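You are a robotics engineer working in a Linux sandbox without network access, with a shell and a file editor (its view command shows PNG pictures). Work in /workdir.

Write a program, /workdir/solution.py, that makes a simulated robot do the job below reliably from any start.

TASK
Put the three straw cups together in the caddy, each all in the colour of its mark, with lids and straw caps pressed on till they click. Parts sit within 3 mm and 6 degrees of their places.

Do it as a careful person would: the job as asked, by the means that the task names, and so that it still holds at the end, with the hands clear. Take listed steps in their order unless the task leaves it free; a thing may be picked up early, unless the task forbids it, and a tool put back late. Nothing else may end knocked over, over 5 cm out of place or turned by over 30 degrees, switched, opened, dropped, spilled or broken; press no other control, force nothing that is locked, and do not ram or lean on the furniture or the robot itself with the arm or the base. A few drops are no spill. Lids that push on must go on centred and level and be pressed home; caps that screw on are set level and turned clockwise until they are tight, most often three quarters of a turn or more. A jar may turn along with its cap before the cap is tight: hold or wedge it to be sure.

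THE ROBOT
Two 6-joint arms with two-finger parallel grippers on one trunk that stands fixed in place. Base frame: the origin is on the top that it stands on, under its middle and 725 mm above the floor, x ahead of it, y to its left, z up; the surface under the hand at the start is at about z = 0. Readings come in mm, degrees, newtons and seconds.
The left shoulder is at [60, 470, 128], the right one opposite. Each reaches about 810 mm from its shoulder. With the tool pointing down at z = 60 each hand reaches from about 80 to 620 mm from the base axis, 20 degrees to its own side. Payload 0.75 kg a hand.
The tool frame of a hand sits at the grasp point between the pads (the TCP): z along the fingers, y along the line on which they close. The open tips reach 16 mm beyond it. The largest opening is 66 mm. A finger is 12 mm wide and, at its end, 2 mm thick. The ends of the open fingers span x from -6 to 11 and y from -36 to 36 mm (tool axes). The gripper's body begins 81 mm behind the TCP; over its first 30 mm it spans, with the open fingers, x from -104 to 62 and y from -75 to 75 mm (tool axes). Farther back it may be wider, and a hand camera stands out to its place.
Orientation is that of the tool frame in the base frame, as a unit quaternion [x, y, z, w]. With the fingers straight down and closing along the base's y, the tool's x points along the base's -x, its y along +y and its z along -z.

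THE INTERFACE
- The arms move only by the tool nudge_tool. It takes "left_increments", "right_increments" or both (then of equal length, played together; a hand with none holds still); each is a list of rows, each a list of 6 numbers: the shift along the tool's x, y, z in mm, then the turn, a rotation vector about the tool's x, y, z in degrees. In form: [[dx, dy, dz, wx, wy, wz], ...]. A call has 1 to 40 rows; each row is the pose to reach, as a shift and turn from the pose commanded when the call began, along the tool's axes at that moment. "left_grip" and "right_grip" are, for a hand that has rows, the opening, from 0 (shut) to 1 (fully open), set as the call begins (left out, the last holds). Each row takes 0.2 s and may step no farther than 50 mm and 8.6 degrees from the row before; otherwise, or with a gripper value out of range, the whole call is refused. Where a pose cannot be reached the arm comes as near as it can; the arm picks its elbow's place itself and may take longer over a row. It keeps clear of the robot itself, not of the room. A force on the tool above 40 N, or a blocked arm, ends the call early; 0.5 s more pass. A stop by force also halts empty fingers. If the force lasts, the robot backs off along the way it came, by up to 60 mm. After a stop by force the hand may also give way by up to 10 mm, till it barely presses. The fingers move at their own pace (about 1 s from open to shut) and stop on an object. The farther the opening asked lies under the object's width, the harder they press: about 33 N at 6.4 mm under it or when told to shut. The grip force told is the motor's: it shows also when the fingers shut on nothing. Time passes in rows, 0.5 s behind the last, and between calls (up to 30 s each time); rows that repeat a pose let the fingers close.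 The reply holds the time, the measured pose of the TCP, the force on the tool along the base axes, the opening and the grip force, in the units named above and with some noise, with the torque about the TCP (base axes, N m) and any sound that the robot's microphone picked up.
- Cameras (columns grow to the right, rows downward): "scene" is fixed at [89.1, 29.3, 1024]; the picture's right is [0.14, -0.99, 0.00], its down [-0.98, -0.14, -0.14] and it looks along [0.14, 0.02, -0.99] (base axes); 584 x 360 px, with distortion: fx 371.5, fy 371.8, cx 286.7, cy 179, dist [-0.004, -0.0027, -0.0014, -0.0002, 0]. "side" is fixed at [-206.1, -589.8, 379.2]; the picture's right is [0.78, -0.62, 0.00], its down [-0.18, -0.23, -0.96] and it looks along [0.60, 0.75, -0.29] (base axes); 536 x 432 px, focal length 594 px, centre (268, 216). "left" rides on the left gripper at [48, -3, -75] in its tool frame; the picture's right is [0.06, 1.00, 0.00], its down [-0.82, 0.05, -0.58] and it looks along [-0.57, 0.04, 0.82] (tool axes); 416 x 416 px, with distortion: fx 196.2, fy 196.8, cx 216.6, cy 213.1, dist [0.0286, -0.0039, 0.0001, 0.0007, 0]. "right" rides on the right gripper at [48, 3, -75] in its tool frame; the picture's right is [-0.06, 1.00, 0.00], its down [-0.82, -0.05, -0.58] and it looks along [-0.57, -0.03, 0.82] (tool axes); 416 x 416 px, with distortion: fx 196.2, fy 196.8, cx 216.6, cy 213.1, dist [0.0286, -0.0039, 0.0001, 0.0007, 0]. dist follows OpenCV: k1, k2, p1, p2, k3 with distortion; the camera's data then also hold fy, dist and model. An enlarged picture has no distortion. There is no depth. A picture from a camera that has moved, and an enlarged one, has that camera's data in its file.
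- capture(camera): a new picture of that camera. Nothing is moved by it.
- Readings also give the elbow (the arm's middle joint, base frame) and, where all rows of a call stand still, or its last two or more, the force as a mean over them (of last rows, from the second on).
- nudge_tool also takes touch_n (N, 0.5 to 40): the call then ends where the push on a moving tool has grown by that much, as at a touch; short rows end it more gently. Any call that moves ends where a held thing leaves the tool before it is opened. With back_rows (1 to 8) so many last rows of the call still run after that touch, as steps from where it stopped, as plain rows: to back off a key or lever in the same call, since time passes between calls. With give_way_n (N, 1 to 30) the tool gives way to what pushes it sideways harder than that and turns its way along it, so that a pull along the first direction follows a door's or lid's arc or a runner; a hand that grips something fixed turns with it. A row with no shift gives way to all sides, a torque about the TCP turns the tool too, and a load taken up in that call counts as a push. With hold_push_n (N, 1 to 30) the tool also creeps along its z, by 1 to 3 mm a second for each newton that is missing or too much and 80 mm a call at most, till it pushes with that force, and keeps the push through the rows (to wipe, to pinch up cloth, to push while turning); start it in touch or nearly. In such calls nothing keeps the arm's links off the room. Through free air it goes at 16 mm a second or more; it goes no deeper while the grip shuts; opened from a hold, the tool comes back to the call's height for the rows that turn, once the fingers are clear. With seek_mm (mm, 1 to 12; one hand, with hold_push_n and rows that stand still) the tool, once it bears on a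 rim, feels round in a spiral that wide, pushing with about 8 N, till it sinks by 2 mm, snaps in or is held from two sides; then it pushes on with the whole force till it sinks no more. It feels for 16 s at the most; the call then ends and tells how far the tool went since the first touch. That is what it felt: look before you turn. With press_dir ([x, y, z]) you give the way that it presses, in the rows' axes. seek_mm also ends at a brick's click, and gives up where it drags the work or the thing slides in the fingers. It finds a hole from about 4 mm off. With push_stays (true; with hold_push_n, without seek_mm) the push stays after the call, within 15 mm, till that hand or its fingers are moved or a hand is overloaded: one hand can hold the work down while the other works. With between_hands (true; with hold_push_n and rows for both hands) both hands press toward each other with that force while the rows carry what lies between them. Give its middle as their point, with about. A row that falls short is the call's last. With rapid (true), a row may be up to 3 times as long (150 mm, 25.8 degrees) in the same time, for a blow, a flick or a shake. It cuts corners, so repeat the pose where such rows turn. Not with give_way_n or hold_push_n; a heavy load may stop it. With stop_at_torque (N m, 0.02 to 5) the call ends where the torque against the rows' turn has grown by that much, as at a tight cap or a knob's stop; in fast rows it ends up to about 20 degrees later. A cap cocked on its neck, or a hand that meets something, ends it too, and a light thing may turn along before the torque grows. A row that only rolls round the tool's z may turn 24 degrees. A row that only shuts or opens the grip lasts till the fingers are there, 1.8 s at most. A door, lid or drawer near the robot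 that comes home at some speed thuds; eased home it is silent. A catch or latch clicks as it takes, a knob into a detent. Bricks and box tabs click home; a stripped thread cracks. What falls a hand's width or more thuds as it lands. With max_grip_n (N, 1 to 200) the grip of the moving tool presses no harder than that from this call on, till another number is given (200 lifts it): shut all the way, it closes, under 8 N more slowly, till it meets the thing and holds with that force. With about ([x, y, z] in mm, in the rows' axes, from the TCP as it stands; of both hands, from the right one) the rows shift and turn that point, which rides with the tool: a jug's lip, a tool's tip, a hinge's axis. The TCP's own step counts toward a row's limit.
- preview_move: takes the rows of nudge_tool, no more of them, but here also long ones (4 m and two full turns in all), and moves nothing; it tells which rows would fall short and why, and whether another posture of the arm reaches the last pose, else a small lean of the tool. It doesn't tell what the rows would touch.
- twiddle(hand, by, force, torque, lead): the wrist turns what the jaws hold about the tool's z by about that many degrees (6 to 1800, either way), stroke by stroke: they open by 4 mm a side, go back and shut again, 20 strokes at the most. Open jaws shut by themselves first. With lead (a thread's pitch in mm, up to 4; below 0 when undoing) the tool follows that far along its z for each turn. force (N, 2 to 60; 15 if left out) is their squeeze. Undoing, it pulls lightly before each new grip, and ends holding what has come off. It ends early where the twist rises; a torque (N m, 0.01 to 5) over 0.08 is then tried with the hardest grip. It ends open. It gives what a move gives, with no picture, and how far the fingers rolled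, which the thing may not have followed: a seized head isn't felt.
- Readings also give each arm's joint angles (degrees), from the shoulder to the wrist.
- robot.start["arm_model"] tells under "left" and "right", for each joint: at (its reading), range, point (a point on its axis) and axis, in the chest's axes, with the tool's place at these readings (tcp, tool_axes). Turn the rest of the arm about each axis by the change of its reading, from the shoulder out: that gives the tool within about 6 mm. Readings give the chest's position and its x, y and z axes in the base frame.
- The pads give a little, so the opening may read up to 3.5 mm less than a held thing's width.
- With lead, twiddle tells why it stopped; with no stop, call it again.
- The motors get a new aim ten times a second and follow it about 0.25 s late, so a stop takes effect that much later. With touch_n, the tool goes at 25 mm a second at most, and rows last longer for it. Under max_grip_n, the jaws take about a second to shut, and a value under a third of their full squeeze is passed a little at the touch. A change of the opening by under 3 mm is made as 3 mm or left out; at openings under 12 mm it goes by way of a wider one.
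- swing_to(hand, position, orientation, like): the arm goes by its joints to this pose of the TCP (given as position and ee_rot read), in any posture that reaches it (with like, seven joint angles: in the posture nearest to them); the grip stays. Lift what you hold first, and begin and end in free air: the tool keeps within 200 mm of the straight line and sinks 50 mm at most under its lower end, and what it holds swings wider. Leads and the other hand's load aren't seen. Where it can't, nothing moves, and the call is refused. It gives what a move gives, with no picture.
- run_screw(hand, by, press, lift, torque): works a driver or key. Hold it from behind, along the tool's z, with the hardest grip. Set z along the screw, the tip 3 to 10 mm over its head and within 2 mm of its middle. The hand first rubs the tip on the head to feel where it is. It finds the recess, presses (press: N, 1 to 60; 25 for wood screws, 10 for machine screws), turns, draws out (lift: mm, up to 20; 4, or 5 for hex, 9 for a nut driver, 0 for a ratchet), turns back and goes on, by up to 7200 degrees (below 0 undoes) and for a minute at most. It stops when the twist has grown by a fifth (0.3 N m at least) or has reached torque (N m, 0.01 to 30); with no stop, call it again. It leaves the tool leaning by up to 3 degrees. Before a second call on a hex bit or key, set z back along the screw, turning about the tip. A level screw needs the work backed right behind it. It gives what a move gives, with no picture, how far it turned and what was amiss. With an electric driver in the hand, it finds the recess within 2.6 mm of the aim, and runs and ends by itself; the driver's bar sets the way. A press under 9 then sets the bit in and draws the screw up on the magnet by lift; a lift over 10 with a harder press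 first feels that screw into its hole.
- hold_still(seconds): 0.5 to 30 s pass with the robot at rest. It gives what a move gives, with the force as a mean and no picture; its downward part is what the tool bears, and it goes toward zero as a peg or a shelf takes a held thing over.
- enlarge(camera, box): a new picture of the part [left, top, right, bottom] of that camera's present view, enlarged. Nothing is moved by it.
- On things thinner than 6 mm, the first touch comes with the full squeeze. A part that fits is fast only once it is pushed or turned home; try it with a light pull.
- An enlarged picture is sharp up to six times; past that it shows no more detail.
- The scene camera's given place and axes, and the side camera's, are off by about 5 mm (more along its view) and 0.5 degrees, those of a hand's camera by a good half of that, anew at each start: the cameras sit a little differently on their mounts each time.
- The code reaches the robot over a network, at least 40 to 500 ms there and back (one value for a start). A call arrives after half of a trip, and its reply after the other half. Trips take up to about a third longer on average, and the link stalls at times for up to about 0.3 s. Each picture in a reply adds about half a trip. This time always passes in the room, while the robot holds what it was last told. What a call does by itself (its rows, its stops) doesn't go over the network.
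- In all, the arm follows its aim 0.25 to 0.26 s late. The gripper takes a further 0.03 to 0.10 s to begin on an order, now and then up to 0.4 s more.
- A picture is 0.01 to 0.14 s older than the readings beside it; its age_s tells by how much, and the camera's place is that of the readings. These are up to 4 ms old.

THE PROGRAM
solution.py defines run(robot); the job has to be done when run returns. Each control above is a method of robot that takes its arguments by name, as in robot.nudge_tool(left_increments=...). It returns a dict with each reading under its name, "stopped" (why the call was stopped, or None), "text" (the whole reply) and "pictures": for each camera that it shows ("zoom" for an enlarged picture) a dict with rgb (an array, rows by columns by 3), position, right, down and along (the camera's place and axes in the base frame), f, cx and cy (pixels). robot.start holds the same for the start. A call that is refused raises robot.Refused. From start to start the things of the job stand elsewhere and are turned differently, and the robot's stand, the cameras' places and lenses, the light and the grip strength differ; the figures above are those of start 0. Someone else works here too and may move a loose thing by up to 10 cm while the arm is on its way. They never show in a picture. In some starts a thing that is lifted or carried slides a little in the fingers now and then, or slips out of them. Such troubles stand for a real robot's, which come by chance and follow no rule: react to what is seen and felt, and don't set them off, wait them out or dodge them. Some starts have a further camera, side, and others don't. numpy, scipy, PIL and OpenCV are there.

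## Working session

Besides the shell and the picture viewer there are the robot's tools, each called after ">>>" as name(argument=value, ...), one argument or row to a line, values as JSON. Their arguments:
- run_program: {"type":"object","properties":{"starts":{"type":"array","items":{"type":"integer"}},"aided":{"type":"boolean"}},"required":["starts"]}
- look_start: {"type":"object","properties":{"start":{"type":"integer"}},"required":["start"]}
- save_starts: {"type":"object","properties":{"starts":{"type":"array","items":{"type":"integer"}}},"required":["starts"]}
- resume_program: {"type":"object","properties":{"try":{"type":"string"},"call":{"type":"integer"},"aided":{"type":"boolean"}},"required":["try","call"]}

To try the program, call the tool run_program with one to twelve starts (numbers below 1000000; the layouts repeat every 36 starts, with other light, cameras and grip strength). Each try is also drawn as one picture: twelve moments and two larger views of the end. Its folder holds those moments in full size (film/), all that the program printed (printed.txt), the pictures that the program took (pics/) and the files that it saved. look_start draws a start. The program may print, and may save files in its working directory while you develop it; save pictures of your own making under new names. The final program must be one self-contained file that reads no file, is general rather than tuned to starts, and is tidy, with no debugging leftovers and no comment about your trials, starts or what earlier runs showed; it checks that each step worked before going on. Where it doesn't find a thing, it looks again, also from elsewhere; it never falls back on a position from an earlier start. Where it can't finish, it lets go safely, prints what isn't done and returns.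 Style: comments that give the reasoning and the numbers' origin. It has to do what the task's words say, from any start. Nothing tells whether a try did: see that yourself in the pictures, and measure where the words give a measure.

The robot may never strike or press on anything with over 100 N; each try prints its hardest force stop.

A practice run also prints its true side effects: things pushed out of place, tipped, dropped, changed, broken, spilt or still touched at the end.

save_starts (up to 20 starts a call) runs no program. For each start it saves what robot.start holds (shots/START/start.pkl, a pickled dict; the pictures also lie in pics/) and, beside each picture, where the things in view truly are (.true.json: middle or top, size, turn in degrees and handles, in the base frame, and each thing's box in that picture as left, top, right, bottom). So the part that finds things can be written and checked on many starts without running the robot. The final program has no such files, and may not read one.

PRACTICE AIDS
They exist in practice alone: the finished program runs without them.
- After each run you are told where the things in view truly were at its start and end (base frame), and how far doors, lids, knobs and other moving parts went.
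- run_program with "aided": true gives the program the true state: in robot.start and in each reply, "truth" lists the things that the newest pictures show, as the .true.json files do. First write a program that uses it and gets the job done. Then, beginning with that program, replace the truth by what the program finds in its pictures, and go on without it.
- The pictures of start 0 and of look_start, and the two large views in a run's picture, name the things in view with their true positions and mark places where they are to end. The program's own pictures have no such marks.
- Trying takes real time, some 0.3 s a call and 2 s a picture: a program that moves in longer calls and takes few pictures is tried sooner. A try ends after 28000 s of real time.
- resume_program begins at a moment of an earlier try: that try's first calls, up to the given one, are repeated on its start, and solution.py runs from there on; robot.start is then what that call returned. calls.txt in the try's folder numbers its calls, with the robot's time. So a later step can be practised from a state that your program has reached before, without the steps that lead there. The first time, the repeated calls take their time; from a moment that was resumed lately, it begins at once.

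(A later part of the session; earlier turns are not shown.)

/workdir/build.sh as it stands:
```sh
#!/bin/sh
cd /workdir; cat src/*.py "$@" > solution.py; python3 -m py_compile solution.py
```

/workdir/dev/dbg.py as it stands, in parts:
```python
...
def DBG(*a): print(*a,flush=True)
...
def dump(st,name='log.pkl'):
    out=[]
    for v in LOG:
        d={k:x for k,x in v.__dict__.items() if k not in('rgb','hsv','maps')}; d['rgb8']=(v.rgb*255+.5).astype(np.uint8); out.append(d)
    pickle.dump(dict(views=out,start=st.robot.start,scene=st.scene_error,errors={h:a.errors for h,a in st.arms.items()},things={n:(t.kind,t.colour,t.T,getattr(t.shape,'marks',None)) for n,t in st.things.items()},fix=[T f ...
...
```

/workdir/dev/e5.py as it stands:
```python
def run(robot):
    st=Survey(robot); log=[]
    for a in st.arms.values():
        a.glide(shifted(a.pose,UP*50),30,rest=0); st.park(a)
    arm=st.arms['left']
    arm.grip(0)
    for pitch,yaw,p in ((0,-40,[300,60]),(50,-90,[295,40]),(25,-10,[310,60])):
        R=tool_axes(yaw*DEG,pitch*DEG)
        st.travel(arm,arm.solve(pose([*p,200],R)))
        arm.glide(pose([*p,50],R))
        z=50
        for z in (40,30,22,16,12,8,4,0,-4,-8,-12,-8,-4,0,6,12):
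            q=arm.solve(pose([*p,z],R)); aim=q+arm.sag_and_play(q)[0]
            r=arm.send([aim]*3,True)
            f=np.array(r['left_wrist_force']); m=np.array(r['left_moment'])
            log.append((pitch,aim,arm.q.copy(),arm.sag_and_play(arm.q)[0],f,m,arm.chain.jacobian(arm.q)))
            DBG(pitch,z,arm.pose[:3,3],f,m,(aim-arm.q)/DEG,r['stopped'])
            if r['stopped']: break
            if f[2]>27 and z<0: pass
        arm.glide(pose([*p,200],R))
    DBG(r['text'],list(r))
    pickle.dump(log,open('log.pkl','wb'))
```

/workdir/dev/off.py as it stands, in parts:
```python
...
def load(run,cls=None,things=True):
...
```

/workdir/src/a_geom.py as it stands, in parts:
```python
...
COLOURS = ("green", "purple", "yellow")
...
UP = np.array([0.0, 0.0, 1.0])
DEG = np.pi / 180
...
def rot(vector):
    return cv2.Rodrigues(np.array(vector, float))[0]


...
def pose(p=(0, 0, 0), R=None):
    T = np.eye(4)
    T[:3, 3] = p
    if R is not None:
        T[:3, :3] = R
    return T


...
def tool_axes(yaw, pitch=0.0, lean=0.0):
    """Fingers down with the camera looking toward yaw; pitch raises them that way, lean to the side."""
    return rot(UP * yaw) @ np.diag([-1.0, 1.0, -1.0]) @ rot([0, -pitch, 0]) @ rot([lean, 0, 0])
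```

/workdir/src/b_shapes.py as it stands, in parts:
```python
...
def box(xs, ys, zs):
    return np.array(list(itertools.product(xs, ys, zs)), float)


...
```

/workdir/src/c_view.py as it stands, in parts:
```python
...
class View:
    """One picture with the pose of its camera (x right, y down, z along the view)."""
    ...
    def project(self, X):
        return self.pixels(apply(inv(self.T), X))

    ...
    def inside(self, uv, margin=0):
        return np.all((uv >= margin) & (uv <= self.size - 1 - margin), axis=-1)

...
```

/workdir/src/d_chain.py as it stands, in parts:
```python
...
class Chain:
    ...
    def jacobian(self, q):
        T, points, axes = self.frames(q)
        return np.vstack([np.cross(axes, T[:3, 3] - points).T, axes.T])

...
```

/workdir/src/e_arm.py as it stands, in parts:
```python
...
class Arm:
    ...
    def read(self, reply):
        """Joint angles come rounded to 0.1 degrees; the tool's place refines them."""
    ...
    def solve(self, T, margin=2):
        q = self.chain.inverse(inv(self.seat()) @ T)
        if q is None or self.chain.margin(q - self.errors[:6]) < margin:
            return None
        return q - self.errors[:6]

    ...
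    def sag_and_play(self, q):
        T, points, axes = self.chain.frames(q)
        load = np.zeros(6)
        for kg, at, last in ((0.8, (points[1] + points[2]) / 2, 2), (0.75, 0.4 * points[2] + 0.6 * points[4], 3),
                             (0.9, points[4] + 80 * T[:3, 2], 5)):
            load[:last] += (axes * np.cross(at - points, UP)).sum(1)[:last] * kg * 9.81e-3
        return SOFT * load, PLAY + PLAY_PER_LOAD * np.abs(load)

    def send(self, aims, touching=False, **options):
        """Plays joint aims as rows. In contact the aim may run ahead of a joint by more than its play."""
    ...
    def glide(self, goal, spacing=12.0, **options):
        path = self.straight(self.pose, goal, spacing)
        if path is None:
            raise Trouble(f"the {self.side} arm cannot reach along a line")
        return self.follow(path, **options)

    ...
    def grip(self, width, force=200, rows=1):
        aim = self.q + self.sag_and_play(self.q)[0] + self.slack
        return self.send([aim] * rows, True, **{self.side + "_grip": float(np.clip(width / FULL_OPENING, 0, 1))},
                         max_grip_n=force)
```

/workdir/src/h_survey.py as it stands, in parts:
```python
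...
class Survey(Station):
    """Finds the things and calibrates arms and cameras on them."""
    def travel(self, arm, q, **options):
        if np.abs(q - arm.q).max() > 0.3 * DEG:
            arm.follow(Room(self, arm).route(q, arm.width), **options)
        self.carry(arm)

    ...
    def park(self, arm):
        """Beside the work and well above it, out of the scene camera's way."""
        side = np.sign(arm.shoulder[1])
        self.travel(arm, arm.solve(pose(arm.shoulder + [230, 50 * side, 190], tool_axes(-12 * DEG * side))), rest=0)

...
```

>>> run_program(
  starts=[9],
)

```text
start 9: the program crashed; ended at 7 s after 2 calls; force stops 0; side effects: none; picture: runs/008_start9/film.png
truly, at the start (base frame, mm): cup caddy middle [400.0, 87.0, 16.0], turned -95.0 degrees; green beaker middle [260.0, 212.0, 44.0], turned 87.0 degrees; green straw middle [448.0, -189.0, 75.0], turned -8.0 degrees; purple beaker middle [361.0, 297.0, 44.0], turned 74.0 degrees; purple straw middle [349.0, -175.0, 75.0], turned -8.0 degrees; yellow beaker middle [62.0, 106.0, 44.0], turned -163.0 degrees; yellow straw middle [398.0, -182.0, 75.0], turned -8.0 degrees; green beaker lid middle [227.0, -10.0, 11.0], turned -62.0 degrees; green straw cap middle [170.0, -107.0, 9.0], turned -40.0 degrees; purple beaker lid middle [187.0, 82.0, 11.0], turned -96.0 degrees; purple straw cap middle [459.0, -91.0, 9.0], turned -70.0 degrees; yellow beaker lid middle [165.0, 340.0, 11.0], turned 169.0 degrees; yellow straw cap middle [254.0, -91.0, 9.0], turned 64.0 degrees; straw cup leaflet middle [573.0, 152.0, 133.0], turned -90.0 degrees; straw holder middle [398.0, -182.0, 16.0], turned -8.0 degrees; sugared toast stick middle [305.0, -295.0, 18.0], turned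 -95.0 degrees
truly, at the end (base frame, mm): cup caddy middle [400.0, 87.0, 16.0], turned -95.0 degrees; green beaker middle [260.0, 212.0, 44.0], turned 87.0 degrees; green straw middle [448.0, -189.0, 75.0], turned -8.0 degrees; purple beaker middle [361.0, 297.0, 44.0], turned 74.0 degrees; purple straw middle [349.0, -175.0, 75.0], turned -8.0 degrees; yellow beaker middle [62.0, 106.0, 44.0], turned -163.0 degrees; yellow straw middle [398.0, -182.0, 75.0], turned -8.0 degrees; green beaker lid middle [227.0, -10.0, 11.0], turned -62.0 degrees; green straw cap middle [170.0, -107.0, 9.0], turned -40.0 degrees; purple beaker lid middle [187.0, 82.0, 11.0], turned -96.0 degrees; purple straw cap middle [459.0, -91.0, 9.0], turned -70.0 degrees; yellow beaker lid middle [165.0, 340.0, 11.0], turned 169.0 degrees; yellow straw cap middle [254.0, -91.0, 9.0], turned 64.0 degrees; straw holder middle [398.0, -182.0, 16.0], turned -8.0 degrees; sugared toast stick middle [305.0, -295.0, 18.0], turned -95.0 degrees; golden toast stick middle [245.0, -295.0, 18.0], turned -86.0 degrees
Traceback (most recent call last):
  File "solution.py", line 1244, in run
    a.glide(shifted(a.pose,UP*50),30,rest=0); st.park(a)
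    ~~~~~~~^^^^^^^^^^^^^^^^^^^^^^^^^^^^^^^^^
  File "solution.py", line 603, in glide
    raise Trouble(f"the {self.side} arm cannot reach along a line")
<run_path>.Trouble: the right arm cannot reach along a line
```

```bash
cd /workdir && sed -i 's/a.glide(shifted(a.pose,UP\*50),30,rest=0); st.park(a)/st.park(a)/' dev/e5.py && ./build.sh dev/dbg.py dev/e5.py
```

```text
(no output)
```

>>> run_program(
  starts=[9],
)

```text
start 9: the program ran to its end; ended at 122 s after 56 calls; force stops 1, the hardest at 44 N; side effects: none; picture: runs/009_start9/film.png
truly, at the start (base frame, mm): cup caddy middle [400.0, 87.0, 16.0], turned -95.0 degrees; green beaker middle [260.0, 212.0, 44.0], turned 87.0 degrees; green straw middle [448.0, -189.0, 75.0], turned -8.0 degrees; purple beaker middle [361.0, 297.0, 44.0], turned 74.0 degrees; purple straw middle [349.0, -175.0, 75.0], turned -8.0 degrees; yellow beaker middle [62.0, 106.0, 44.0], turned -163.0 degrees; yellow straw middle [398.0, -182.0, 75.0], turned -8.0 degrees; green beaker lid middle [227.0, -10.0, 11.0], turned -62.0 degrees; green straw cap middle [170.0, -107.0, 9.0], turned -40.0 degrees; purple beaker lid middle [187.0, 82.0, 11.0], turned -96.0 degrees; purple straw cap middle [459.0, -91.0, 9.0], turned -70.0 degrees; yellow beaker lid middle [165.0, 340.0, 11.0], turned 169.0 degrees; yellow straw cap middle [254.0, -91.0, 9.0], turned 64.0 degrees; straw cup leaflet middle [573.0, 152.0, 133.0], turned -90.0 degrees; straw holder middle [398.0, -182.0, 16.0], turned -8.0 degrees; sugared toast stick middle [305.0, -295.0, 18.0], turned -95.0 degrees
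truly, at the end (base frame, mm): cup caddy middle [400.0, 87.0, 16.0], turned -95.0 degrees; green beaker middle [260.0, 212.0, 44.0], turned 87.0 degrees; green straw middle [448.0, -189.0, 75.0], turned -8.0 degrees; purple beaker middle [361.0, 297.0, 44.0], turned 74.0 degrees; purple straw middle [349.0, -175.0, 75.0], turned -8.0 degrees; yellow beaker middle [62.0, 106.0, 44.0], turned -163.0 degrees; yellow straw middle [398.0, -182.0, 75.0], turned -8.0 degrees; green beaker lid middle [227.0, -10.0, 11.0], turned -62.0 degrees; green straw cap middle [170.0, -107.0, 9.0], turned -40.0 degrees; purple beaker lid middle [187.0, 82.0, 11.0], turned -96.0 degrees; purple straw cap middle [459.0, -91.0, 9.0], turned -70.0 degrees; yellow beaker lid middle [165.0, 340.0, 11.0], turned 169.0 degrees; yellow straw cap middle [254.0, -91.0, 9.0], turned 64.0 degrees; straw cup leaflet middle [573.0, 152.0, 133.0], turned -90.0 degrees; straw holder middle [398.0, -182.0, 16.0], turned -8.0 degrees; red pizza box front wall middle [320.0, -476.0, 2.0], turned to -0.0 degrees (shut 90.0, open 0.0)
truly, parts that move: red pizza box front wall turns from 90 (shut) to 0 (open) degrees: -0 at the start, -0 to -0 on the way, -0 at the end; red pizza box wall top turns from 90 (shut) to 0 (open) degrees: -0 at the start, -0 to -0 on the way, -0 at the end; red pizza box inner wall turns from 90 (shut) to 0 (open) degrees: 0 at the start, 0 to 0 on the way, 0 at the end
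.  -1.5 13.2] [0.39 0.23 0.24] [ 0.02 -0.01  0.35 -0.31 -0.88  0.21] None
25 4 [311.89  57.69  20.91] [-5.5  1.7 20.1] [0.57 0.36 0.28] [-0.08  0.45  0.42 -0.3  -1.36  0.39] None
25 0 [311.81  57.69  20.98] [-7.1  4.6 26. ] [0.69 0.45 0.23] [-0.12  0.98  0.39 -0.36 -1.67  0.55] None
25 -4 [311.71  57.59  20.99] [-10.5   8.9  31.5] [0.79 0.47 0.27] [-0.19  1.48  0.38 -0.41 -2.01  0.68] None
   >> 118.2 nudge_tool ['stops so far: 1, the hardest at 44 N', 'stopped in row 3 (left hand): the force on the tool passed its limit at 44 N (the readings are from after the stop); the commanded pose is now the measured one']
25 -8 [311.79  57.03  21.1 ] [-1.8  3.4  0.2] [-0.22 -0.02 -0.17] [-0.22  1.91  0.56 -0.67 -2.47  1.16] stopped in row 3 (left hand): the force on the tool passed its limit at 44 N (the readings are from after the stop); the commanded pose is now the measured one
   >> 122.2 nudge_tool ['stops so far: 1, the hardest at 44 N']
t: 118.2
left_position: [311.8, 57.0, 21.1]
left_ee_rot: [0.082, 0.97, -0.026, 0.226]
left_wrist_force: [-1.8, 3.4, 0.2]
left_mean force: [-11.61, 12.61, 33.62]
left_moment: [-0.22, -0.02, -0.17]
left_gripper_width: 0.2
left_finger_force: 0.4
left_joint angles: [67.3, 25.5, 0.0, 99.7, -31.9, 43.9, 78.8]
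left_elbow: [131.0, 301.2, 372.9]
right_position: [286.6, -518.3, 320.0]
right_ee_rot: [-0.104, 0.995, -0.003, 0.003]
right_wrist_force: [0.5, -0.4, 0.0]
right_mean force: [0.48, 0.09, 0.79]
right_moment: [0.02, -0.02, -0.01]
right_gripper_width: 65.9
right_finger_force: 0.0
right_joint angles: [-11.9, -21.7, 0.0, 94.0, -0.1, 107.3, -23.9]
right_elbow: [5.9, -459.0, 428.9]
left joints allow a turn about the tool's z of: [250.0, -90.0]
chest position: [-0.1, -0.0, 128.2]
chest axes: [[1.0, -0.0001, 0.0], [0.0001, 1.0, 0.0], [0.0, 0.0, 1.0]]
stops so far: 1, the hardest at 44 N
stopped in row 3 (left hand): the force on the tool passed its limit at 44 N (the readings are from after the stop); the commanded pose is now the measured one ['stopped', 'text', 't', 'left_position', 'left_ee_rot', 'left_wrist_force', 'left_mean force', 'left_moment', 'left_gripper_width', 'left_finger_force', 'left_joint angles', 'left_elbow', 'right_position', 'right_ee_rot', 'right_wrist_force', 'right_mean force', 'right_moment', 'right_gripper_width', 'right_finger_force', 'right_joint angles', 'right_elbow', "left joints allow a turn about the tool's z of", 'chest position', 'chest axes', 'stops so far', 'stopped in row 3 (left hand)', 'pictures']
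```

```bash
cd /workdir && grep -v '>>' runs/009_start9/printed.txt | head -46; cat > dev/t13.py <<'EOF'
import pickle, numpy as np
np.set_printoptions(precision=3,suppress=True,linewidth=200)
log=pickle.load(open('/workdir/runs/009_start9/log.pkl','rb'))
D=np.pi/180
for pitch in (0,50,25):
    L=[x for x in log if x[0]==pitch]
    if pitch==25: L=L[:-1]
    e=np.array([(x[1]-x[2])/D for x in L]); tau=np.array([-(x[6][:3].T@x[4]/1000+x[6][3:].T@x[5]) for x in L])
    for j in range(6):
        c=np.polyfit(tau[:,j],e[:,j],1)
        print(pitch,j,'deg/Nm',c,'res',np.std(np.polyval(c,tau[:,j])-e[:,j]).round(3),'range',np.ptp(tau[:,j]).round(2),'sag',(L[5][3][j]/D).round(2))
EOF
python3 dev/t13.py
```

```text
0 40 [300.49  58.1   47.6 ] [ 1.6 -3.5  4.5] [ 0.26  0.05 -0.01] [-0.1  -0.66  0.13  0.1  -0.25 -0.21] None
0 30 [301.29  57.38  39.5 ] [ 1.3 -4.   5.4] [0.31 0.09 0.04] [-0.07 -0.53  0.31  0.13 -0.36 -0.21] None
0 22 [301.52  56.3   30.69] [ 1.5 -4.3  4.6] [ 0.34  0.08 -0.03] [-0.1  -0.75  0.53  0.09 -0.34 -0.21] None
0 16 [301.41  56.61  24.8 ] [ 2.2 -3.9  5.2] [ 0.32  0.15 -0.02] [-0.08 -0.67  0.4   0.05 -0.3  -0.2 ] None
0 12 [301.12  57.39  19.8 ] [ 2.8 -3.4  5.5] [0.31 0.09 0.02] [-0.08 -0.64  0.14  0.1  -0.15 -0.21] None
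0 8 [301.2   57.02  15.71] [ 2.  -3.1  5.7] [ 0.31  0.11 -0.01] [-0.09 -0.7   0.22  0.1  -0.17 -0.21] None
0 4 [301.31  56.91  14.41] [ 2.3 -2.6 12.9] [0.36 0.19 0.  ] [-0.07 -0.42  0.3   0.05 -0.44 -0.2 ] None
0 0 [301.3   56.9   14.41] [ 0.5 -2.4 20. ] [0.52 0.3  0.02] [-0.05 -0.04  0.5  -0.   -1.01 -0.18] None
0 -4 [301.21  57.02  14.39] [ 0.5  2.1 25.1] [0.61 0.56 0.02] [-0.08  0.59  0.22  0.09 -0.98 -0.21] None
0 -8 [301.2   57.02  14.42] [-3.2  6.8 29. ] [ 0.71  0.61 -0.03] [-0.08  1.    0.36  0.06 -1.51 -0.2 ] None
0 -12 [301.2   57.03  14.41] [-3.8  7.3 35.8] [0.84 0.69 0.  ] [-0.08  1.43  0.46  0.06 -1.97 -0.2 ] None
0 -8 [301.1   57.03  14.41] [-4.4  8.4 29.1] [0.68 0.54 0.03] [-0.09  1.04  0.29  0.06 -1.42 -0.21] None
0 -4 [301.12  56.99  14.4 ] [-2.6  3.5 22.4] [0.56 0.5  0.02] [-0.08  0.68  0.07  0.06 -0.78 -0.21] None
0 0 [301.12  56.99  14.4 ] [-3.6  6.2 16. ] [0.1  0.24 0.03] [-0.08  0.29 -0.11  0.06 -0.22 -0.21] None
0 6 [301.1   57.03  14.5 ] [-4.6  8.9  3. ] [-0.35 -0.06  0.  ] [-0.09 -0.29 -0.35  0.08  0.53 -0.21] None
0 12 [299.91  59.69  14.8 ] [-5.4  9.7  0.6] [-0.35 -0.09  0.02] [-0.07 -0.82 -0.62  0.11  0.49 -0.17] None
50 40 [297.58  37.62  49.21] [ 2.7 -1.4  4.6] [-0.04  0.09 -0.23] [ 0.02 -0.26  0.12 -0.07  0.17 -0.07] None
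50 30 [297.7   37.29  38.1 ] [ 0.6 -0.4  5.2] [-0.06  0.07 -0.21] [-0.   -0.44  0.16 -0.29  0.17  0.14] None
50 22 [298.29  37.3   29.71] [ 1.4 -1.5  4.8] [ 0.08 -0.05 -0.01] [ 0.01 -0.49  0.22 -0.18  0.28 -0.01] None
50 16 [298.87  37.03  23.03] [ 1.5 -1.2  5. ] [ 0.11 -0.07 -0.03] [ 0.01 -0.62  0.25 -0.59  0.36  0.42] None
50 12 [298.71  37.48  17.79] [ 1.5 -0.6  5.9] [ 0.24 -0.21  0.1 ] [-0.01 -0.72  0.18 -0.65  0.44  0.52] None
50 8 [298.87  37.53  14.72] [-1.5  0.4  5. ] [ 0.29 -0.21  0.17] [ 0.01 -0.56  0.24 -0.1   0.5  -0.08] None
50 4 [299.21  37.08  11.78] [1.3 0.2 6.8] [ 0.26 -0.19  0.16] [-0.03 -0.46  0.16 -0.77  0.52  0.49] None
50 0 [299.29  36.13  11.82] [-0.6  2.  10.5] [ 0.29 -0.15  0.11] [-0.04 -0.01  0.16 -0.73  0.36  0.25] None
50 -4 [299.51  35.62  11.71] [-1.7  4.7 13.4] [ 0.31 -0.13  0.12] [ 0.05  0.43  0.1  -0.67  0.06  0.32] None
50 -8 [299.81  35.3   11.49] [-5.3 12.5 19.4] [ 0.35 -0.14  0.13] [ 0.08  0.93 -0.01 -0.65 -0.02  0.21] None
50 -12 [300.1  34.4  11.6] [-8.  15.4 23.5] [ 0.43 -0.07  0.1 ] [ 0.07  1.41 -0.05 -0.69 -0.16  0.06] None
50 -8 [300.19  34.41  11.62] [-3.7  8.1 14.9] [-0.23  0.09 -0.05] [ 0.1   0.76 -0.   -1.63 -0.32  0.73] None
50 -4 [300.39  34.41  11.6 ] [ 0.4 -0.4  7. ] [-0.57  0.15 -0.16] [ 0.11  0.14  0.21 -1.77 -0.32  0.52] None
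50 0 [300.18  34.8   11.61] [ 1.7 -2.5  3.9] [-0.36  0.06  0.03] [ 0.11 -0.4   0.32 -1.78 -0.27  0.99] None
50 6 [299.19  36.01  11.7 ] [ 4.6 -6.3 -0.1] [-0.41  0.18 -0.11] [ 0.2  -1.13  0.4  -1.42 -0.42  1.11] None
50 12 [297.7  37.7  11.7] [ 4.5 -5.7 -3.7] [-0.38  0.17 -0.16] [ 0.19 -1.73  0.34 -0.95 -0.35  0.94] None
25 40 [311.28  58.21  48.11] [-1.  -1.2  4.7] [0.32 0.15 0.18] [ 0.05 -0.55  0.29 -0.36 -0.47  0.17] None
25 30 [312.2   56.71  39.09] [ 0.9 -3.1  5.6] [0.28 0.15 0.19] [ 0.08 -0.64  0.63 -0.39 -0.55  0.13] None
25 22 [311.81  57.4   30.99] [ 1.7 -3.1  5.6] [0.26 0.13 0.15] [ 0.08 -0.5   0.38 -0.4  -0.45  0.16] None
25 16 [312.11  57.09  26.58] [ 1.5 -5.1  6.1] [0.28 0.14 0.2 ] [ 0.1  -0.33  0.44 -0.48 -0.54  0.31] None
25 12 [311.91  57.88  21.3 ] [ 1.8 -4.7  4.4] [0.26 0.13 0.22] [ 0.08 -0.41  0.3  -0.35 -0.53  0.18] None
25 8 [312.    57.69  20.9 ] [-2.  -1.5 13.2] [0.39 0.23 0.24] [ 0.02 -0.01  0.35 -0.31 -0.88  0.21] None
25 4 [311.89  57.69  20.91] [-5.5  1.7 20.1] [0.57 0.36 0.28] [-0.08  0.45  0.42 -0.3  -1.36  0.39] None
25 0 [311.81  57.69  20.98] [-7.1  4.6 26. ] [0.69 0.45 0.23] [-0.12  0.98  0.39 -0.36 -1.67  0.55] None
25 -4 [311.71  57.59  20.99] [-10.5   8.9  31.5] [0.79 0.47 0.27] [-0.19  1.48  0.38 -0.41 -2.01  0.68] None
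25 -8 [311.79  57.03  21.1 ] [-1.8  3.4  0.2] [-0.22 -0.02 -0.17] [-0.22  1.91  0.56 -0.67 -2.47  1.16] stopped in row 3 (left hand): the force on the tool passed its limit at 44 N (the readings are from after the stop); the commanded pose is now the measured one
t: 118.2
left_position: [311.8, 57.0, 21.1]
left_ee_rot: [0.082, 0.97, -0.026, 0.226]
left_wrist_force: [-1.8, 3.4, 0.2]
0 0 deg/Nm [-0.002 -0.08 ] res 0.012 range 1.18 sag 0.0
0 1 deg/Nm [ 0.147 -0.923] res 0.251 range 15.74 sag -1.39
0 2 deg/Nm [ 0.104 -0.11 ] res 0.161 range 9.09 sag -0.2
0 3 deg/Nm [0.089 0.076] res 0.028 range 0.41 sag -0.0
0 4 deg/Nm [ 0.232 -0.388] res 0.602 range 3.18 sag -0.0
0 5 deg/Nm [-0.12  -0.205] res 0.01 range 0.07 sag 0.0
50 0 deg/Nm [-0.007  0.057] res 0.07 range 1.21 sag 0.0
50 1 deg/Nm [ 0.304 -1.317] res 0.171 range 9.97 sag -1.17
50 2 deg/Nm [ 0.116 -0.058] res 0.098 range 2.23 sag -0.16
50 3 deg/Nm [ 1.87  -0.087] res 0.423 range 0.72 sag 0.12
50 4 deg/Nm [0.22  0.201] res 0.292 range 2.16 sag 0.07
50 5 deg/Nm [-4.942  0.516] res 0.248 range 0.18 sag 0.0
25 0 deg/Nm [0.144 0.117] res 0.033 range 1.89 sag 0.0
25 1 deg/Nm [ 0.182 -0.976] res 0.102 range 10.88 sag -1.28
25 2 deg/Nm [0.009 0.37 ] res 0.094 range 3.06 sag -0.19
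25 3 deg/Nm [-0.138 -0.33 ] res 0.051 range 0.41 sag -0.11
25 4 deg/Nm [ 0.601 -0.851] res 0.175 range 2.81 sag -0.01
25 5 deg/Nm [3.03  0.415] res 0.093 range 0.16 sag 0.0
```

```bash
cd /workdir && cat > dev/e5.py <<'EOF'
def run(robot):
    st=Survey(robot); log=[]
    for a in st.arms.values():
        st.park(a)
    arm=st.arms['left']
    arm.grip(0)
    C=np.array([0.14,0.17,0.055,1.8,0.62,1.8])*DEG
    for pitch,yaw,p in ((0,-40,[300,60]),(45,0,[320,100]),(45,-130,[300,60]),(50,-70,[290,60])):
        R=tool_axes(yaw*DEG,pitch*DEG)
        st.travel(arm,arm.solve(pose([*p,200],R)))
        arm.glide(pose([*p,40],R))
        for z in range(34,0,-3):
            arm.glide(pose([*p,z],R),rest=2,touching=True)
            if arm.pose[2,3]>z+2.5: break
        q0=arm.q.copy(); J=arm.chain.jacobian(q0); sag,play=arm.sag_and_play(q0)
        for F in ([0,0,-5],[0,0,-10],[0,0,-15],[0,0,-20],[0,0,-25],[4,0,-25],[0,4,-25],[-4,0,-25],[0,-4,-25]):
            tau=J[:3].T@np.array(F)/1000
            aim=q0+sag+C*tau+np.tanh(tau/0.3)*play
            r=arm.send([aim]*4,True)
            f=arm.force; m=np.array(r['left_moment'])
            log.append((yaw,aim,arm.q.copy(),arm.sag_and_play(arm.q)[0],f,m,arm.chain.jacobian(arm.q)))
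            DBG(yaw,F,arm.pose[:3,3],f,m,(arm.q-q0)/DEG,tau,r['stopped'])
            if r['stopped']: break
        arm.glide(pose([*p,200],R))
    pickle.dump(log,open('log.pkl','wb'))
EOF
./build.sh dev/dbg.py dev/e5.py
```

```text
(no output)
```

>>> run_program(
  starts=[9],
)

```text
start 9: the program crashed; ended at 142 s after 62 calls; force stops 0; side effects: none; picture: runs/010_start9/film.png
truly, at the start (base frame, mm): cup caddy middle [400.0, 87.0, 16.0], turned -95.0 degrees; green beaker middle [260.0, 212.0, 44.0], turned 87.0 degrees; green straw middle [448.0, -189.0, 75.0], turned -8.0 degrees; purple beaker middle [361.0, 297.0, 44.0], turned 74.0 degrees; purple straw middle [349.0, -175.0, 75.0], turned -8.0 degrees; yellow beaker middle [62.0, 106.0, 44.0], turned -163.0 degrees; yellow straw middle [398.0, -182.0, 75.0], turned -8.0 degrees; green beaker lid middle [227.0, -10.0, 11.0], turned -62.0 degrees; green straw cap middle [170.0, -107.0, 9.0], turned -40.0 degrees; purple beaker lid middle [187.0, 82.0, 11.0], turned -96.0 degrees; purple straw cap middle [459.0, -91.0, 9.0], turned -70.0 degrees; yellow beaker lid middle [165.0, 340.0, 11.0], turned 169.0 degrees; yellow straw cap middle [254.0, -91.0, 9.0], turned 64.0 degrees; straw cup leaflet middle [573.0, 152.0, 133.0], turned -90.0 degrees; straw holder middle [398.0, -182.0, 16.0], turned -8.0 degrees; sugared toast stick middle [305.0, -295.0, 18.0], turned -95.0 degrees
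truly, at the end (base frame, mm): cup caddy middle [400.0, 87.0, 16.0], turned -95.0 degrees; green beaker middle [262.0, 215.0, 44.0], turned 85.0 degrees; green straw middle [448.0, -189.0, 75.0], turned -8.0 degrees; purple beaker middle [361.0, 297.0, 44.0], turned 74.0 degrees; purple straw middle [349.0, -175.0, 75.0], turned -8.0 degrees; yellow beaker middle [62.0, 106.0, 44.0], turned -163.0 degrees; yellow straw middle [398.0, -182.0, 75.0], turned -8.0 degrees; green beaker lid middle [227.0, -10.0, 11.0], turned -62.0 degrees; green straw cap middle [170.0, -107.0, 9.0], turned -40.0 degrees; purple beaker lid middle [187.0, 82.0, 11.0], turned -96.0 degrees; purple straw cap middle [459.0, -91.0, 9.0], turned -70.0 degrees; yellow beaker lid middle [165.0, 340.0, 11.0], turned 169.0 degrees; yellow straw cap middle [254.0, -91.0, 9.0], turned 64.0 degrees; straw cup leaflet middle [573.0, 152.0, 133.0], turned -90.0 degrees; red pizza box front wall middle [320.0, -476.0, 2.0], turned to -0.0 degrees (shut 90.0, open 0.0); straw holder middle [398.0, -182.0, 16.0], turned -8.0 degrees
truly, parts that move: red pizza box front wall turns from 90 (shut) to 0 (open) degrees: -0 at the start, -0 to -0 on the way, -0 at the end; red pizza box wall top turns from 90 (shut) to 0 (open) degrees: -0 at the start, -0 to -0 on the way, -0 at the end; red pizza box inner wall turns from 90 (shut) to 0 (open) degrees: 0 at the start, 0 to 0 on the way, 0 at the end
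8 -0.39] [-1.49 10.73  6.14  2.07 -1.29 -0.  ] None
0 [0, 4, -25] [314.18 101.23  23.22] [ 0.15  1.2  15.82] [-0.18 -0.09 -0.28] [-0.12  0.64  0.1   3.42 -0.91 -0.59] [-1.04 11.19  7.88  2.72 -0.82 -0.  ] None
0 [-4, 0, -25] [314.29 101.32  23.21] [ 5.9  -0.37 14.07] [ 0.07 -0.3  -0.08] [-0.17  0.64  0.04  3.6  -0.91 -0.72] [ 1.49 10.95  6.98  2.84 -1.79 -0.  ] None
0 [0, -4, -25] [314.18 101.21  23.21] [ 2.86  0.16 16.6 ] [0.13 0.03 0.15] [-0.13  0.64  0.06  3.51 -0.91 -0.72] [ 1.04 10.49  5.24  2.19 -2.26 -0.  ] None
-130 [0, 0, -5] [300.9   59.21  15.19] [ 0.68 -0.98 13.07] [ 0.93 -0.49  0.2 ] [-0.    0.01 -0.01 -0.01  0.02 -0.08] [ 0.    2.27  1.2  -0.55 -0.34 -0.  ] None
-130 [0, 0, -10] [300.4   60.21  14.1 ] [-1.19  0.08 16.4 ] [ 1.02 -0.68  0.13] [ 0.15 -0.06 -0.   -0.78 -0.12 -0.36] [ 0.    4.55  2.4  -1.1  -0.68 -0.  ] None
-130 [0, 0, -15] [300.19  60.59  13.61] [ 2.26 -4.22 19.34] [ 0.73 -0.63  0.22] [ 0.26 -0.14  0.02 -1.22 -0.29 -0.4 ] [ 0.    6.82  3.59 -1.65 -1.01 -0.  ] None
-130 [0, 0, -20] [299.5   61.12  12.8 ] [-1.79 -1.68 22.87] [ 0.66 -0.73  0.  ] [ 0.51 -0.26 -0.01 -2.06 -0.5  -0.65] [ 0.    9.09  4.79 -2.19 -1.35 -0.  ] None
-130 [0, 0, -25] [299.58  61.81  12.  ] [-2.03 -1.81 26.16] [ 0.44 -0.74  0.09] [ 0.56 -0.26 -0.02 -2.49 -0.59 -1.17] [ 0.   11.37  5.99 -2.74 -1.69 -0.  ] None
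-130 [4, 0, -25] [299.69  62.01  11.89] [-11.35   4.36  27.81] [ 0.34 -1.04  0.34] [ 0.6  -0.27 -0.11 -2.8  -0.56 -1.28] [-1.64 11.03  5.01 -2.76 -2.4  -0.  ] None
-130 [0, 4, -25] [299.69  62.51  11.52] [-7.65 -1.79 26.04] [ 0.32 -1.14  0.17] [ 0.68 -0.3  -0.19 -3.29 -0.59 -1.58] [-0.96 11.67  6.88 -3.29 -1.45 -0.  ] None
-130 [-4, 0, -25] [299.7   62.82  11.42] [-1.95  1.15 24.82] [ 0.31 -0.99  0.08] [ 0.71 -0.3  -0.28 -3.58 -0.52 -1.56] [ 1.64 11.7   6.97 -2.72 -0.98 -0.  ] None
-130 [0, -4, -25] [299.78  62.3   11.71] [-4.02  4.7  26.6 ] [ 0.41 -0.95  0.  ] [ 0.64 -0.26 -0.22 -3.12 -0.51 -1.4 ] [ 0.96 11.06  5.1  -2.19 -1.93 -0.  ] None
Traceback (most recent call last):
  File "solution.py", line 1251, in run
    arm.glide(pose([*p,40],R))
    ~~~~~~~~~^^^^^^^^^^^^^^^^^
  File "solution.py", line 603, in glide
    raise Trouble(f"the {self.side} arm cannot reach along a line")
<run_path>.Trouble: the left arm cannot reach along a line
```

```bash
cd /workdir; head -24 runs/010_start9/printed.txt
```

```text
-40 [0, 0, -5] [300.69  59.12  14.41] [ 3.32 -3.84 17.21] [0.3  0.27 0.04] [-0.   -0.04  0.07 -0.   -0.09  0.  ] [ 0.    2.38  1.34  0.    0.01 -0.  ] None
-40 [0, 0, -10] [300.69  59.03  14.52] [-0.08  0.92 17.61] [-0.35 -0.03  0.02] [ 0.04 -0.1   0.16 -0.11 -0.23  0.1 ] [ 0.    4.76  2.68  0.    0.02 -0.  ] None
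-40 [0, 0, -15] [300.7   59.12  14.43] [-3.27  5.37 17.41] [-0.2  -0.16 -0.01] [-0.04 -0.1   0.18  0.1  -0.24 -0.03] [ 0.    7.14  4.02  0.    0.02 -0.  ] None
-40 [0, 0, -20] [300.71  59.1   14.41] [-2.74  5.85 19.18] [-0.32 -0.09  0.06] [-0.04 -0.09  0.16  0.1  -0.22 -0.03] [ 0.    9.52  5.36  0.    0.03 -0.  ] None
-40 [0, 0, -25] [300.72  59.08  14.5 ] [-3.88  7.75 22.6 ] [-0.31 -0.15  0.01] [-0.04 -0.08  0.13  0.1  -0.18 -0.03] [ 0.   11.9   6.7   0.01  0.04 -0.  ] None
-40 [4, 0, -25] [300.6   59.02  14.5 ] [-8.19  8.96 24.65] [-0.33  0.1   0.13] [ 0.13 -0.05  0.07 -0.31 -0.09 -0.1 ] [-1.64 11.68  6.02 -0.6  -0.36  0.  ] None
-40 [0, 4, -25] [300.7   59.01  14.61] [-6.41  6.63 19.26] [-0.48 -0.15  0.06] [ 0.15  0.01 -0.06 -0.39  0.07 -0.11] [-0.96 12.3   7.87 -0.35  0.73 -0.  ] None
-40 [-4, 0, -25] [300.8   59.09  14.51] [-3.28 13.29 19.91] [-0.33 -0.3  -0.1 ] [-0.09  0.08 -0.17  0.2   0.22 -0.23] [ 1.64 12.13  7.38  0.62  0.44 -0.  ] None
-40 [0, -4, -25] [300.8  59.1  14.4] [-3.83 13.59 25.85] [-0.22 -0.07  0.06] [-0.08  0.13 -0.23  0.18  0.3  -0.02] [ 0.96 11.51  5.53  0.36 -0.65  0.  ] None
0 [0, 0, -5] [319.6   98.2   33.29] [-0.47 -1.69 10.6 ] [0.83 0.25 0.34] [-0.01  0.07  0.03  0.51 -0.27 -1.5 ] [ 0.    2.17  1.31  0.49 -0.31 -0.  ] None
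0 [0, 0, -10] [318.21  98.82  32.09] [-1.33  0.58 13.99] [1.17 0.39 0.3 ] [ 0.02  0.08  0.01  1.23 -0.26 -2.48] [ 0.    4.34  2.62  0.98 -0.62 -0.  ] None
0 [0, 0, -15] [317.1   98.6   31.39] [ 0.98 -6.44 18.15] [1.65 0.66 0.39] [ 0.1   0.08  0.04  1.51 -0.37 -3.11] [ 0.    6.5   3.94  1.47 -0.92 -0.  ] None
0 [0, 0, -20] [313.89 100.92  23.21] [-0.75 -0.23 15.98] [ 0.    0.1  -0.04] [ 0.1   0.73  0.23  2.71 -0.77 -0.51] [ 0.    8.67  5.25  1.96 -1.23 -0.  ] None
0 [0, 0, -25] [313.99 101.01  23.21] [ 0.8  -2.71 16.55] [ 0.22 -0.29  0.06] [ 0.08  0.73  0.24  2.71 -0.78 -0.39] [ 0.   10.84  6.56  2.45 -1.54 -0.  ] None
0 [4, 0, -25] [313.98 101.02  23.22] [-3.12  1.14 16.74] [ 0.03 -0.12 -0.03] [ 0.06  0.73  0.21  2.79 -0.78 -0.39] [-1.49 10.73  6.14  2.07 -1.29 -0.  ] None
0 [0, 4, -25] [314.18 101.23  23.22] [ 0.15  1.2  15.82] [-0.18 -0.09 -0.28] [-0.12  0.64  0.1   3.42 -0.91 -0.59] [-1.04 11.19  7.88  2.72 -0.82 -0.  ] None
0 [-4, 0, -25] [314.29 101.32  23.21] [ 5.9  -0.37 14.07] [ 0.07 -0.3  -0.08] [-0.17  0.64  0.04  3.6  -0.91 -0.72] [ 1.49 10.95  6.98  2.84 -1.79 -0.  ] None
0 [0, -4, -25] [314.18 101.21  23.21] [ 2.86  0.16 16.6 ] [0.13 0.03 0.15] [-0.13  0.64  0.06  3.51 -0.91 -0.72] [ 1.04 10.49  5.24  2.19 -2.26 -0.  ] None
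-130 [0, 0, -5] [300.9   59.21  15.19] [ 0.68 -0.98 13.07] [ 0.93 -0.49  0.2 ] [-0.    0.01 -0.01 -0.01  0.02 -0.08] [ 0.    2.27  1.2  -0.55 -0.34 -0.  ] None
-130 [0, 0, -10] [300.4   60.21  14.1 ] [-1.19  0.08 16.4 ] [ 1.02 -0.68  0.13] [ 0.15 -0.06 -0.   -0.78 -0.12 -0.36] [ 0.    4.55  2.4  -1.1  -0.68 -0.  ] None
-130 [0, 0, -15] [300.19  60.59  13.61] [ 2.26 -4.22 19.34] [ 0.73 -0.63  0.22] [ 0.26 -0.14  0.02 -1.22 -0.29 -0.4 ] [ 0.    6.82  3.59 -1.65 -1.01 -0.  ] None
-130 [0, 0, -20] [299.5   61.12  12.8 ] [-1.79 -1.68 22.87] [ 0.66 -0.73  0.  ] [ 0.51 -0.26 -0.01 -2.06 -0.5  -0.65] [ 0.    9.09  4.79 -2.19 -1.35 -0.  ] None
-130 [0, 0, -25] [299.58  61.81  12.  ] [-2.03 -1.81 26.16] [ 0.44 -0.74  0.09] [ 0.56 -0.26 -0.02 -2.49 -0.59 -1.17] [ 0.   11.37  5.99 -2.74 -1.69 -0.  ] None
-130 [4, 0, -25] [299.69  62.01  11.89] [-11.35   4.36  27.81] [ 0.34 -1.04  0.34] [ 0.6  -0.27 -0.11 -2.8  -0.56 -1.28] [-1.64 11.03  5.01 -2.76 -2.4  -0.  ] None
```

```bash
cd /workdir && cat > dev/t13.py <<'EOF'
import pickle, numpy as np,re
np.set_printoptions(precision=2,suppress=True,linewidth=200)
log=pickle.load(open('/workdir/runs/009_start9/log.pkl','rb'))
D=np.pi/180
for pitch in (0,50,25):
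    L=[x for x in log if x[0]==pitch]
    if pitch==25: L=L[:-1]
    e=np.array([(x[1]-x[2])/D for x in L]); w=np.array([np.r_[x[4],x[5]] for x in L]); tau=np.array([-(x[6][:3].T@x[4]/1000+x[6][3:].T@x[5]) for x in L])
    A=np.c_[e[:,[1,2,4]],np.ones(len(e))]
    K=np.linalg.lstsq(A,tau,rcond=None)[0]
    print(pitch,'\n',K.T[[1,2,4]],'res tau',(A@K-tau).std(0))
    if pitch==0: print(np.c_[e[:,[1,2,4]],tau[:,[1,2,4]]])
EOF
python3 dev/t13.py
```

```text
0 
 [[ 3.49  0.69 -3.19  4.28]
 [ 0.4   4.63 -1.33  1.21]
 [-1.15  2.84  0.57 -0.94]] res tau [0.27 0.89 0.92 0.1  0.37 0.02]
[[-0.66  0.13 -0.25  2.2   2.21  0.53]
 [-0.53  0.31 -0.36  2.63  2.5   0.53]
 [-0.75  0.53 -0.34  2.3   2.39  0.57]
 [-0.67  0.4  -0.3   2.6   2.55  0.56]
 [-0.64  0.14 -0.15  2.79  2.63  0.57]
 [-0.7   0.22 -0.17  2.82  2.46  0.43]
 [-0.42  0.3  -0.44  6.15  4.22  0.32]
 [-0.04  0.5  -1.01  9.23  5.58 -0.07]
 [ 0.59  0.22 -0.98 11.02  5.46 -1.  ]
 [ 1.    0.36 -1.51 12.1   4.4  -2.27]
 [ 1.43  0.46 -1.97 15.11  5.85 -2.53]
 [ 1.04  0.29 -1.42 11.98  3.82 -2.6 ]
 [ 0.68  0.07 -0.78  9.48  3.87 -1.48]
 [ 0.29 -0.11 -0.22  6.63  1.7  -1.55]
 [-0.29 -0.35  0.53  0.63 -2.24 -1.65]
 [-0.82 -0.62  0.49 -0.62 -3.25 -1.87]]
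50 
 [[ 2.82 -2.26  0.19  4.62]
 [ 0.23  4.29  0.09  1.29]
 [-0.76 -0.33  0.59 -0.75]] res tau [0.27 0.52 0.49 0.11 0.14 0.02]
25 
 [[ 1.97  1.32 -4.43  0.87]
 [ 2.73  2.9   2.12  3.86]
 [ 0.97  1.3   2.71  1.83]] res tau [0.18 0.37 0.5  0.08 0.26 0.03]
```

```bash
cd /workdir && cat > dev/t14.py <<'EOF'
exec(open('/workdir/dev/off.py').read())
for s in range(36):
    start=pickle.load(open(f'/workdir/shots/{s}/start.pkl','rb')); v=View(start['pictures']['scene'],'scene')
    tr=json.load(open(f'/workdir/shots/{s}/pics/000_scene.true.json'))['things']
    out=[]
    for t in tr:
        if t['name'].split()[0] in COLOURS or 'caddy' in t['name']:
            c=np.array(t['centre']); X=c+box(*[(-a/2,a/2) for a in t['size']])@rot(UP*t['yaw']*DEG).T
            if not v.inside(v.project(X)).all(): out.append(t['name']+('!' if not v.inside(v.project(c)) else ''))
    print(s,v.T[:3,3].round(),v.size,round(v.f[0]),out)
EOF
python3 dev/t14.py
```

```text
0 [  89.   29. 1024.] [584 360] 372 []
1 [-120.  125. 1294.] [584 360] 485 []
2 [114.  12. 995.] [584 360] 466 []
3 [ 448.  -95. 1378.] [584 360] 485 []
4 [-93.  39. 990.] [584 360] 406 []
5 [-108.  413. 1330.] [584 360] 485 []
6 [ -21.  -74. 1084.] [584 360] 422 []
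7 [ 333. -343. 1384.] [584 360] 485 []
8 [ 38. 157. 961.] [584 360] 392 []
9 [ 109. -106.  987.] [584 360] 485 []
10 [-133.  -29. 1016.] [584 360] 379 []
11 [ 43. -94. 988.] [584 360] 321 []
12 [ 213.  103. 1056.] [584 360] 345 []
13 [  43.   -0. 1043.] [584 360] 404 []
14 [-37. -87. 991.] [584 360] 374 []
15 [-190. -118. 1298.] [584 360] 485 []
16 [ 567. -324. 1259.] [584 360] 485 []
17 [  66. -129.  996.] [584 360] 365 []
18 [  43.   68. 1032.] [584 360] 378 []
19 [ 152.  276. 1496.] [584 360] 485 []
20 [ -78.  113. 1360.] [584 360] 485 []
21 [722. 373. 757.] [584 360] 359 []
22 [  52.  102. 1137.] [584 360] 417 []
23 [112. 151. 997.] [584 360] 394 []
24 [ 70. 363. 978.] [584 360] 434 []
25 [-28. 206. 968.] [584 360] 430 []
26 [609. 602. 673.] [584 360] 413 []
27 [-180.  160.  998.] [584 360] 382 []
28 [   6.  160. 1036.] [584 360] 407 []
29 [ -57.  210. 1318.] [584 360] 485 []
30 [ -73.   15. 1381.] [584 360] 485 []
31 [ -37.   67. 1108.] [584 360] 478 []
32 [ 57. 230. 963.] [584 360] 414 []
33 [  27.  144. 1022.] [584 360] 463 []
34 [  37.   86. 1136.] [584 360] 443 []
35 [ -17.  387. 1249.] [584 360] 485 []
```

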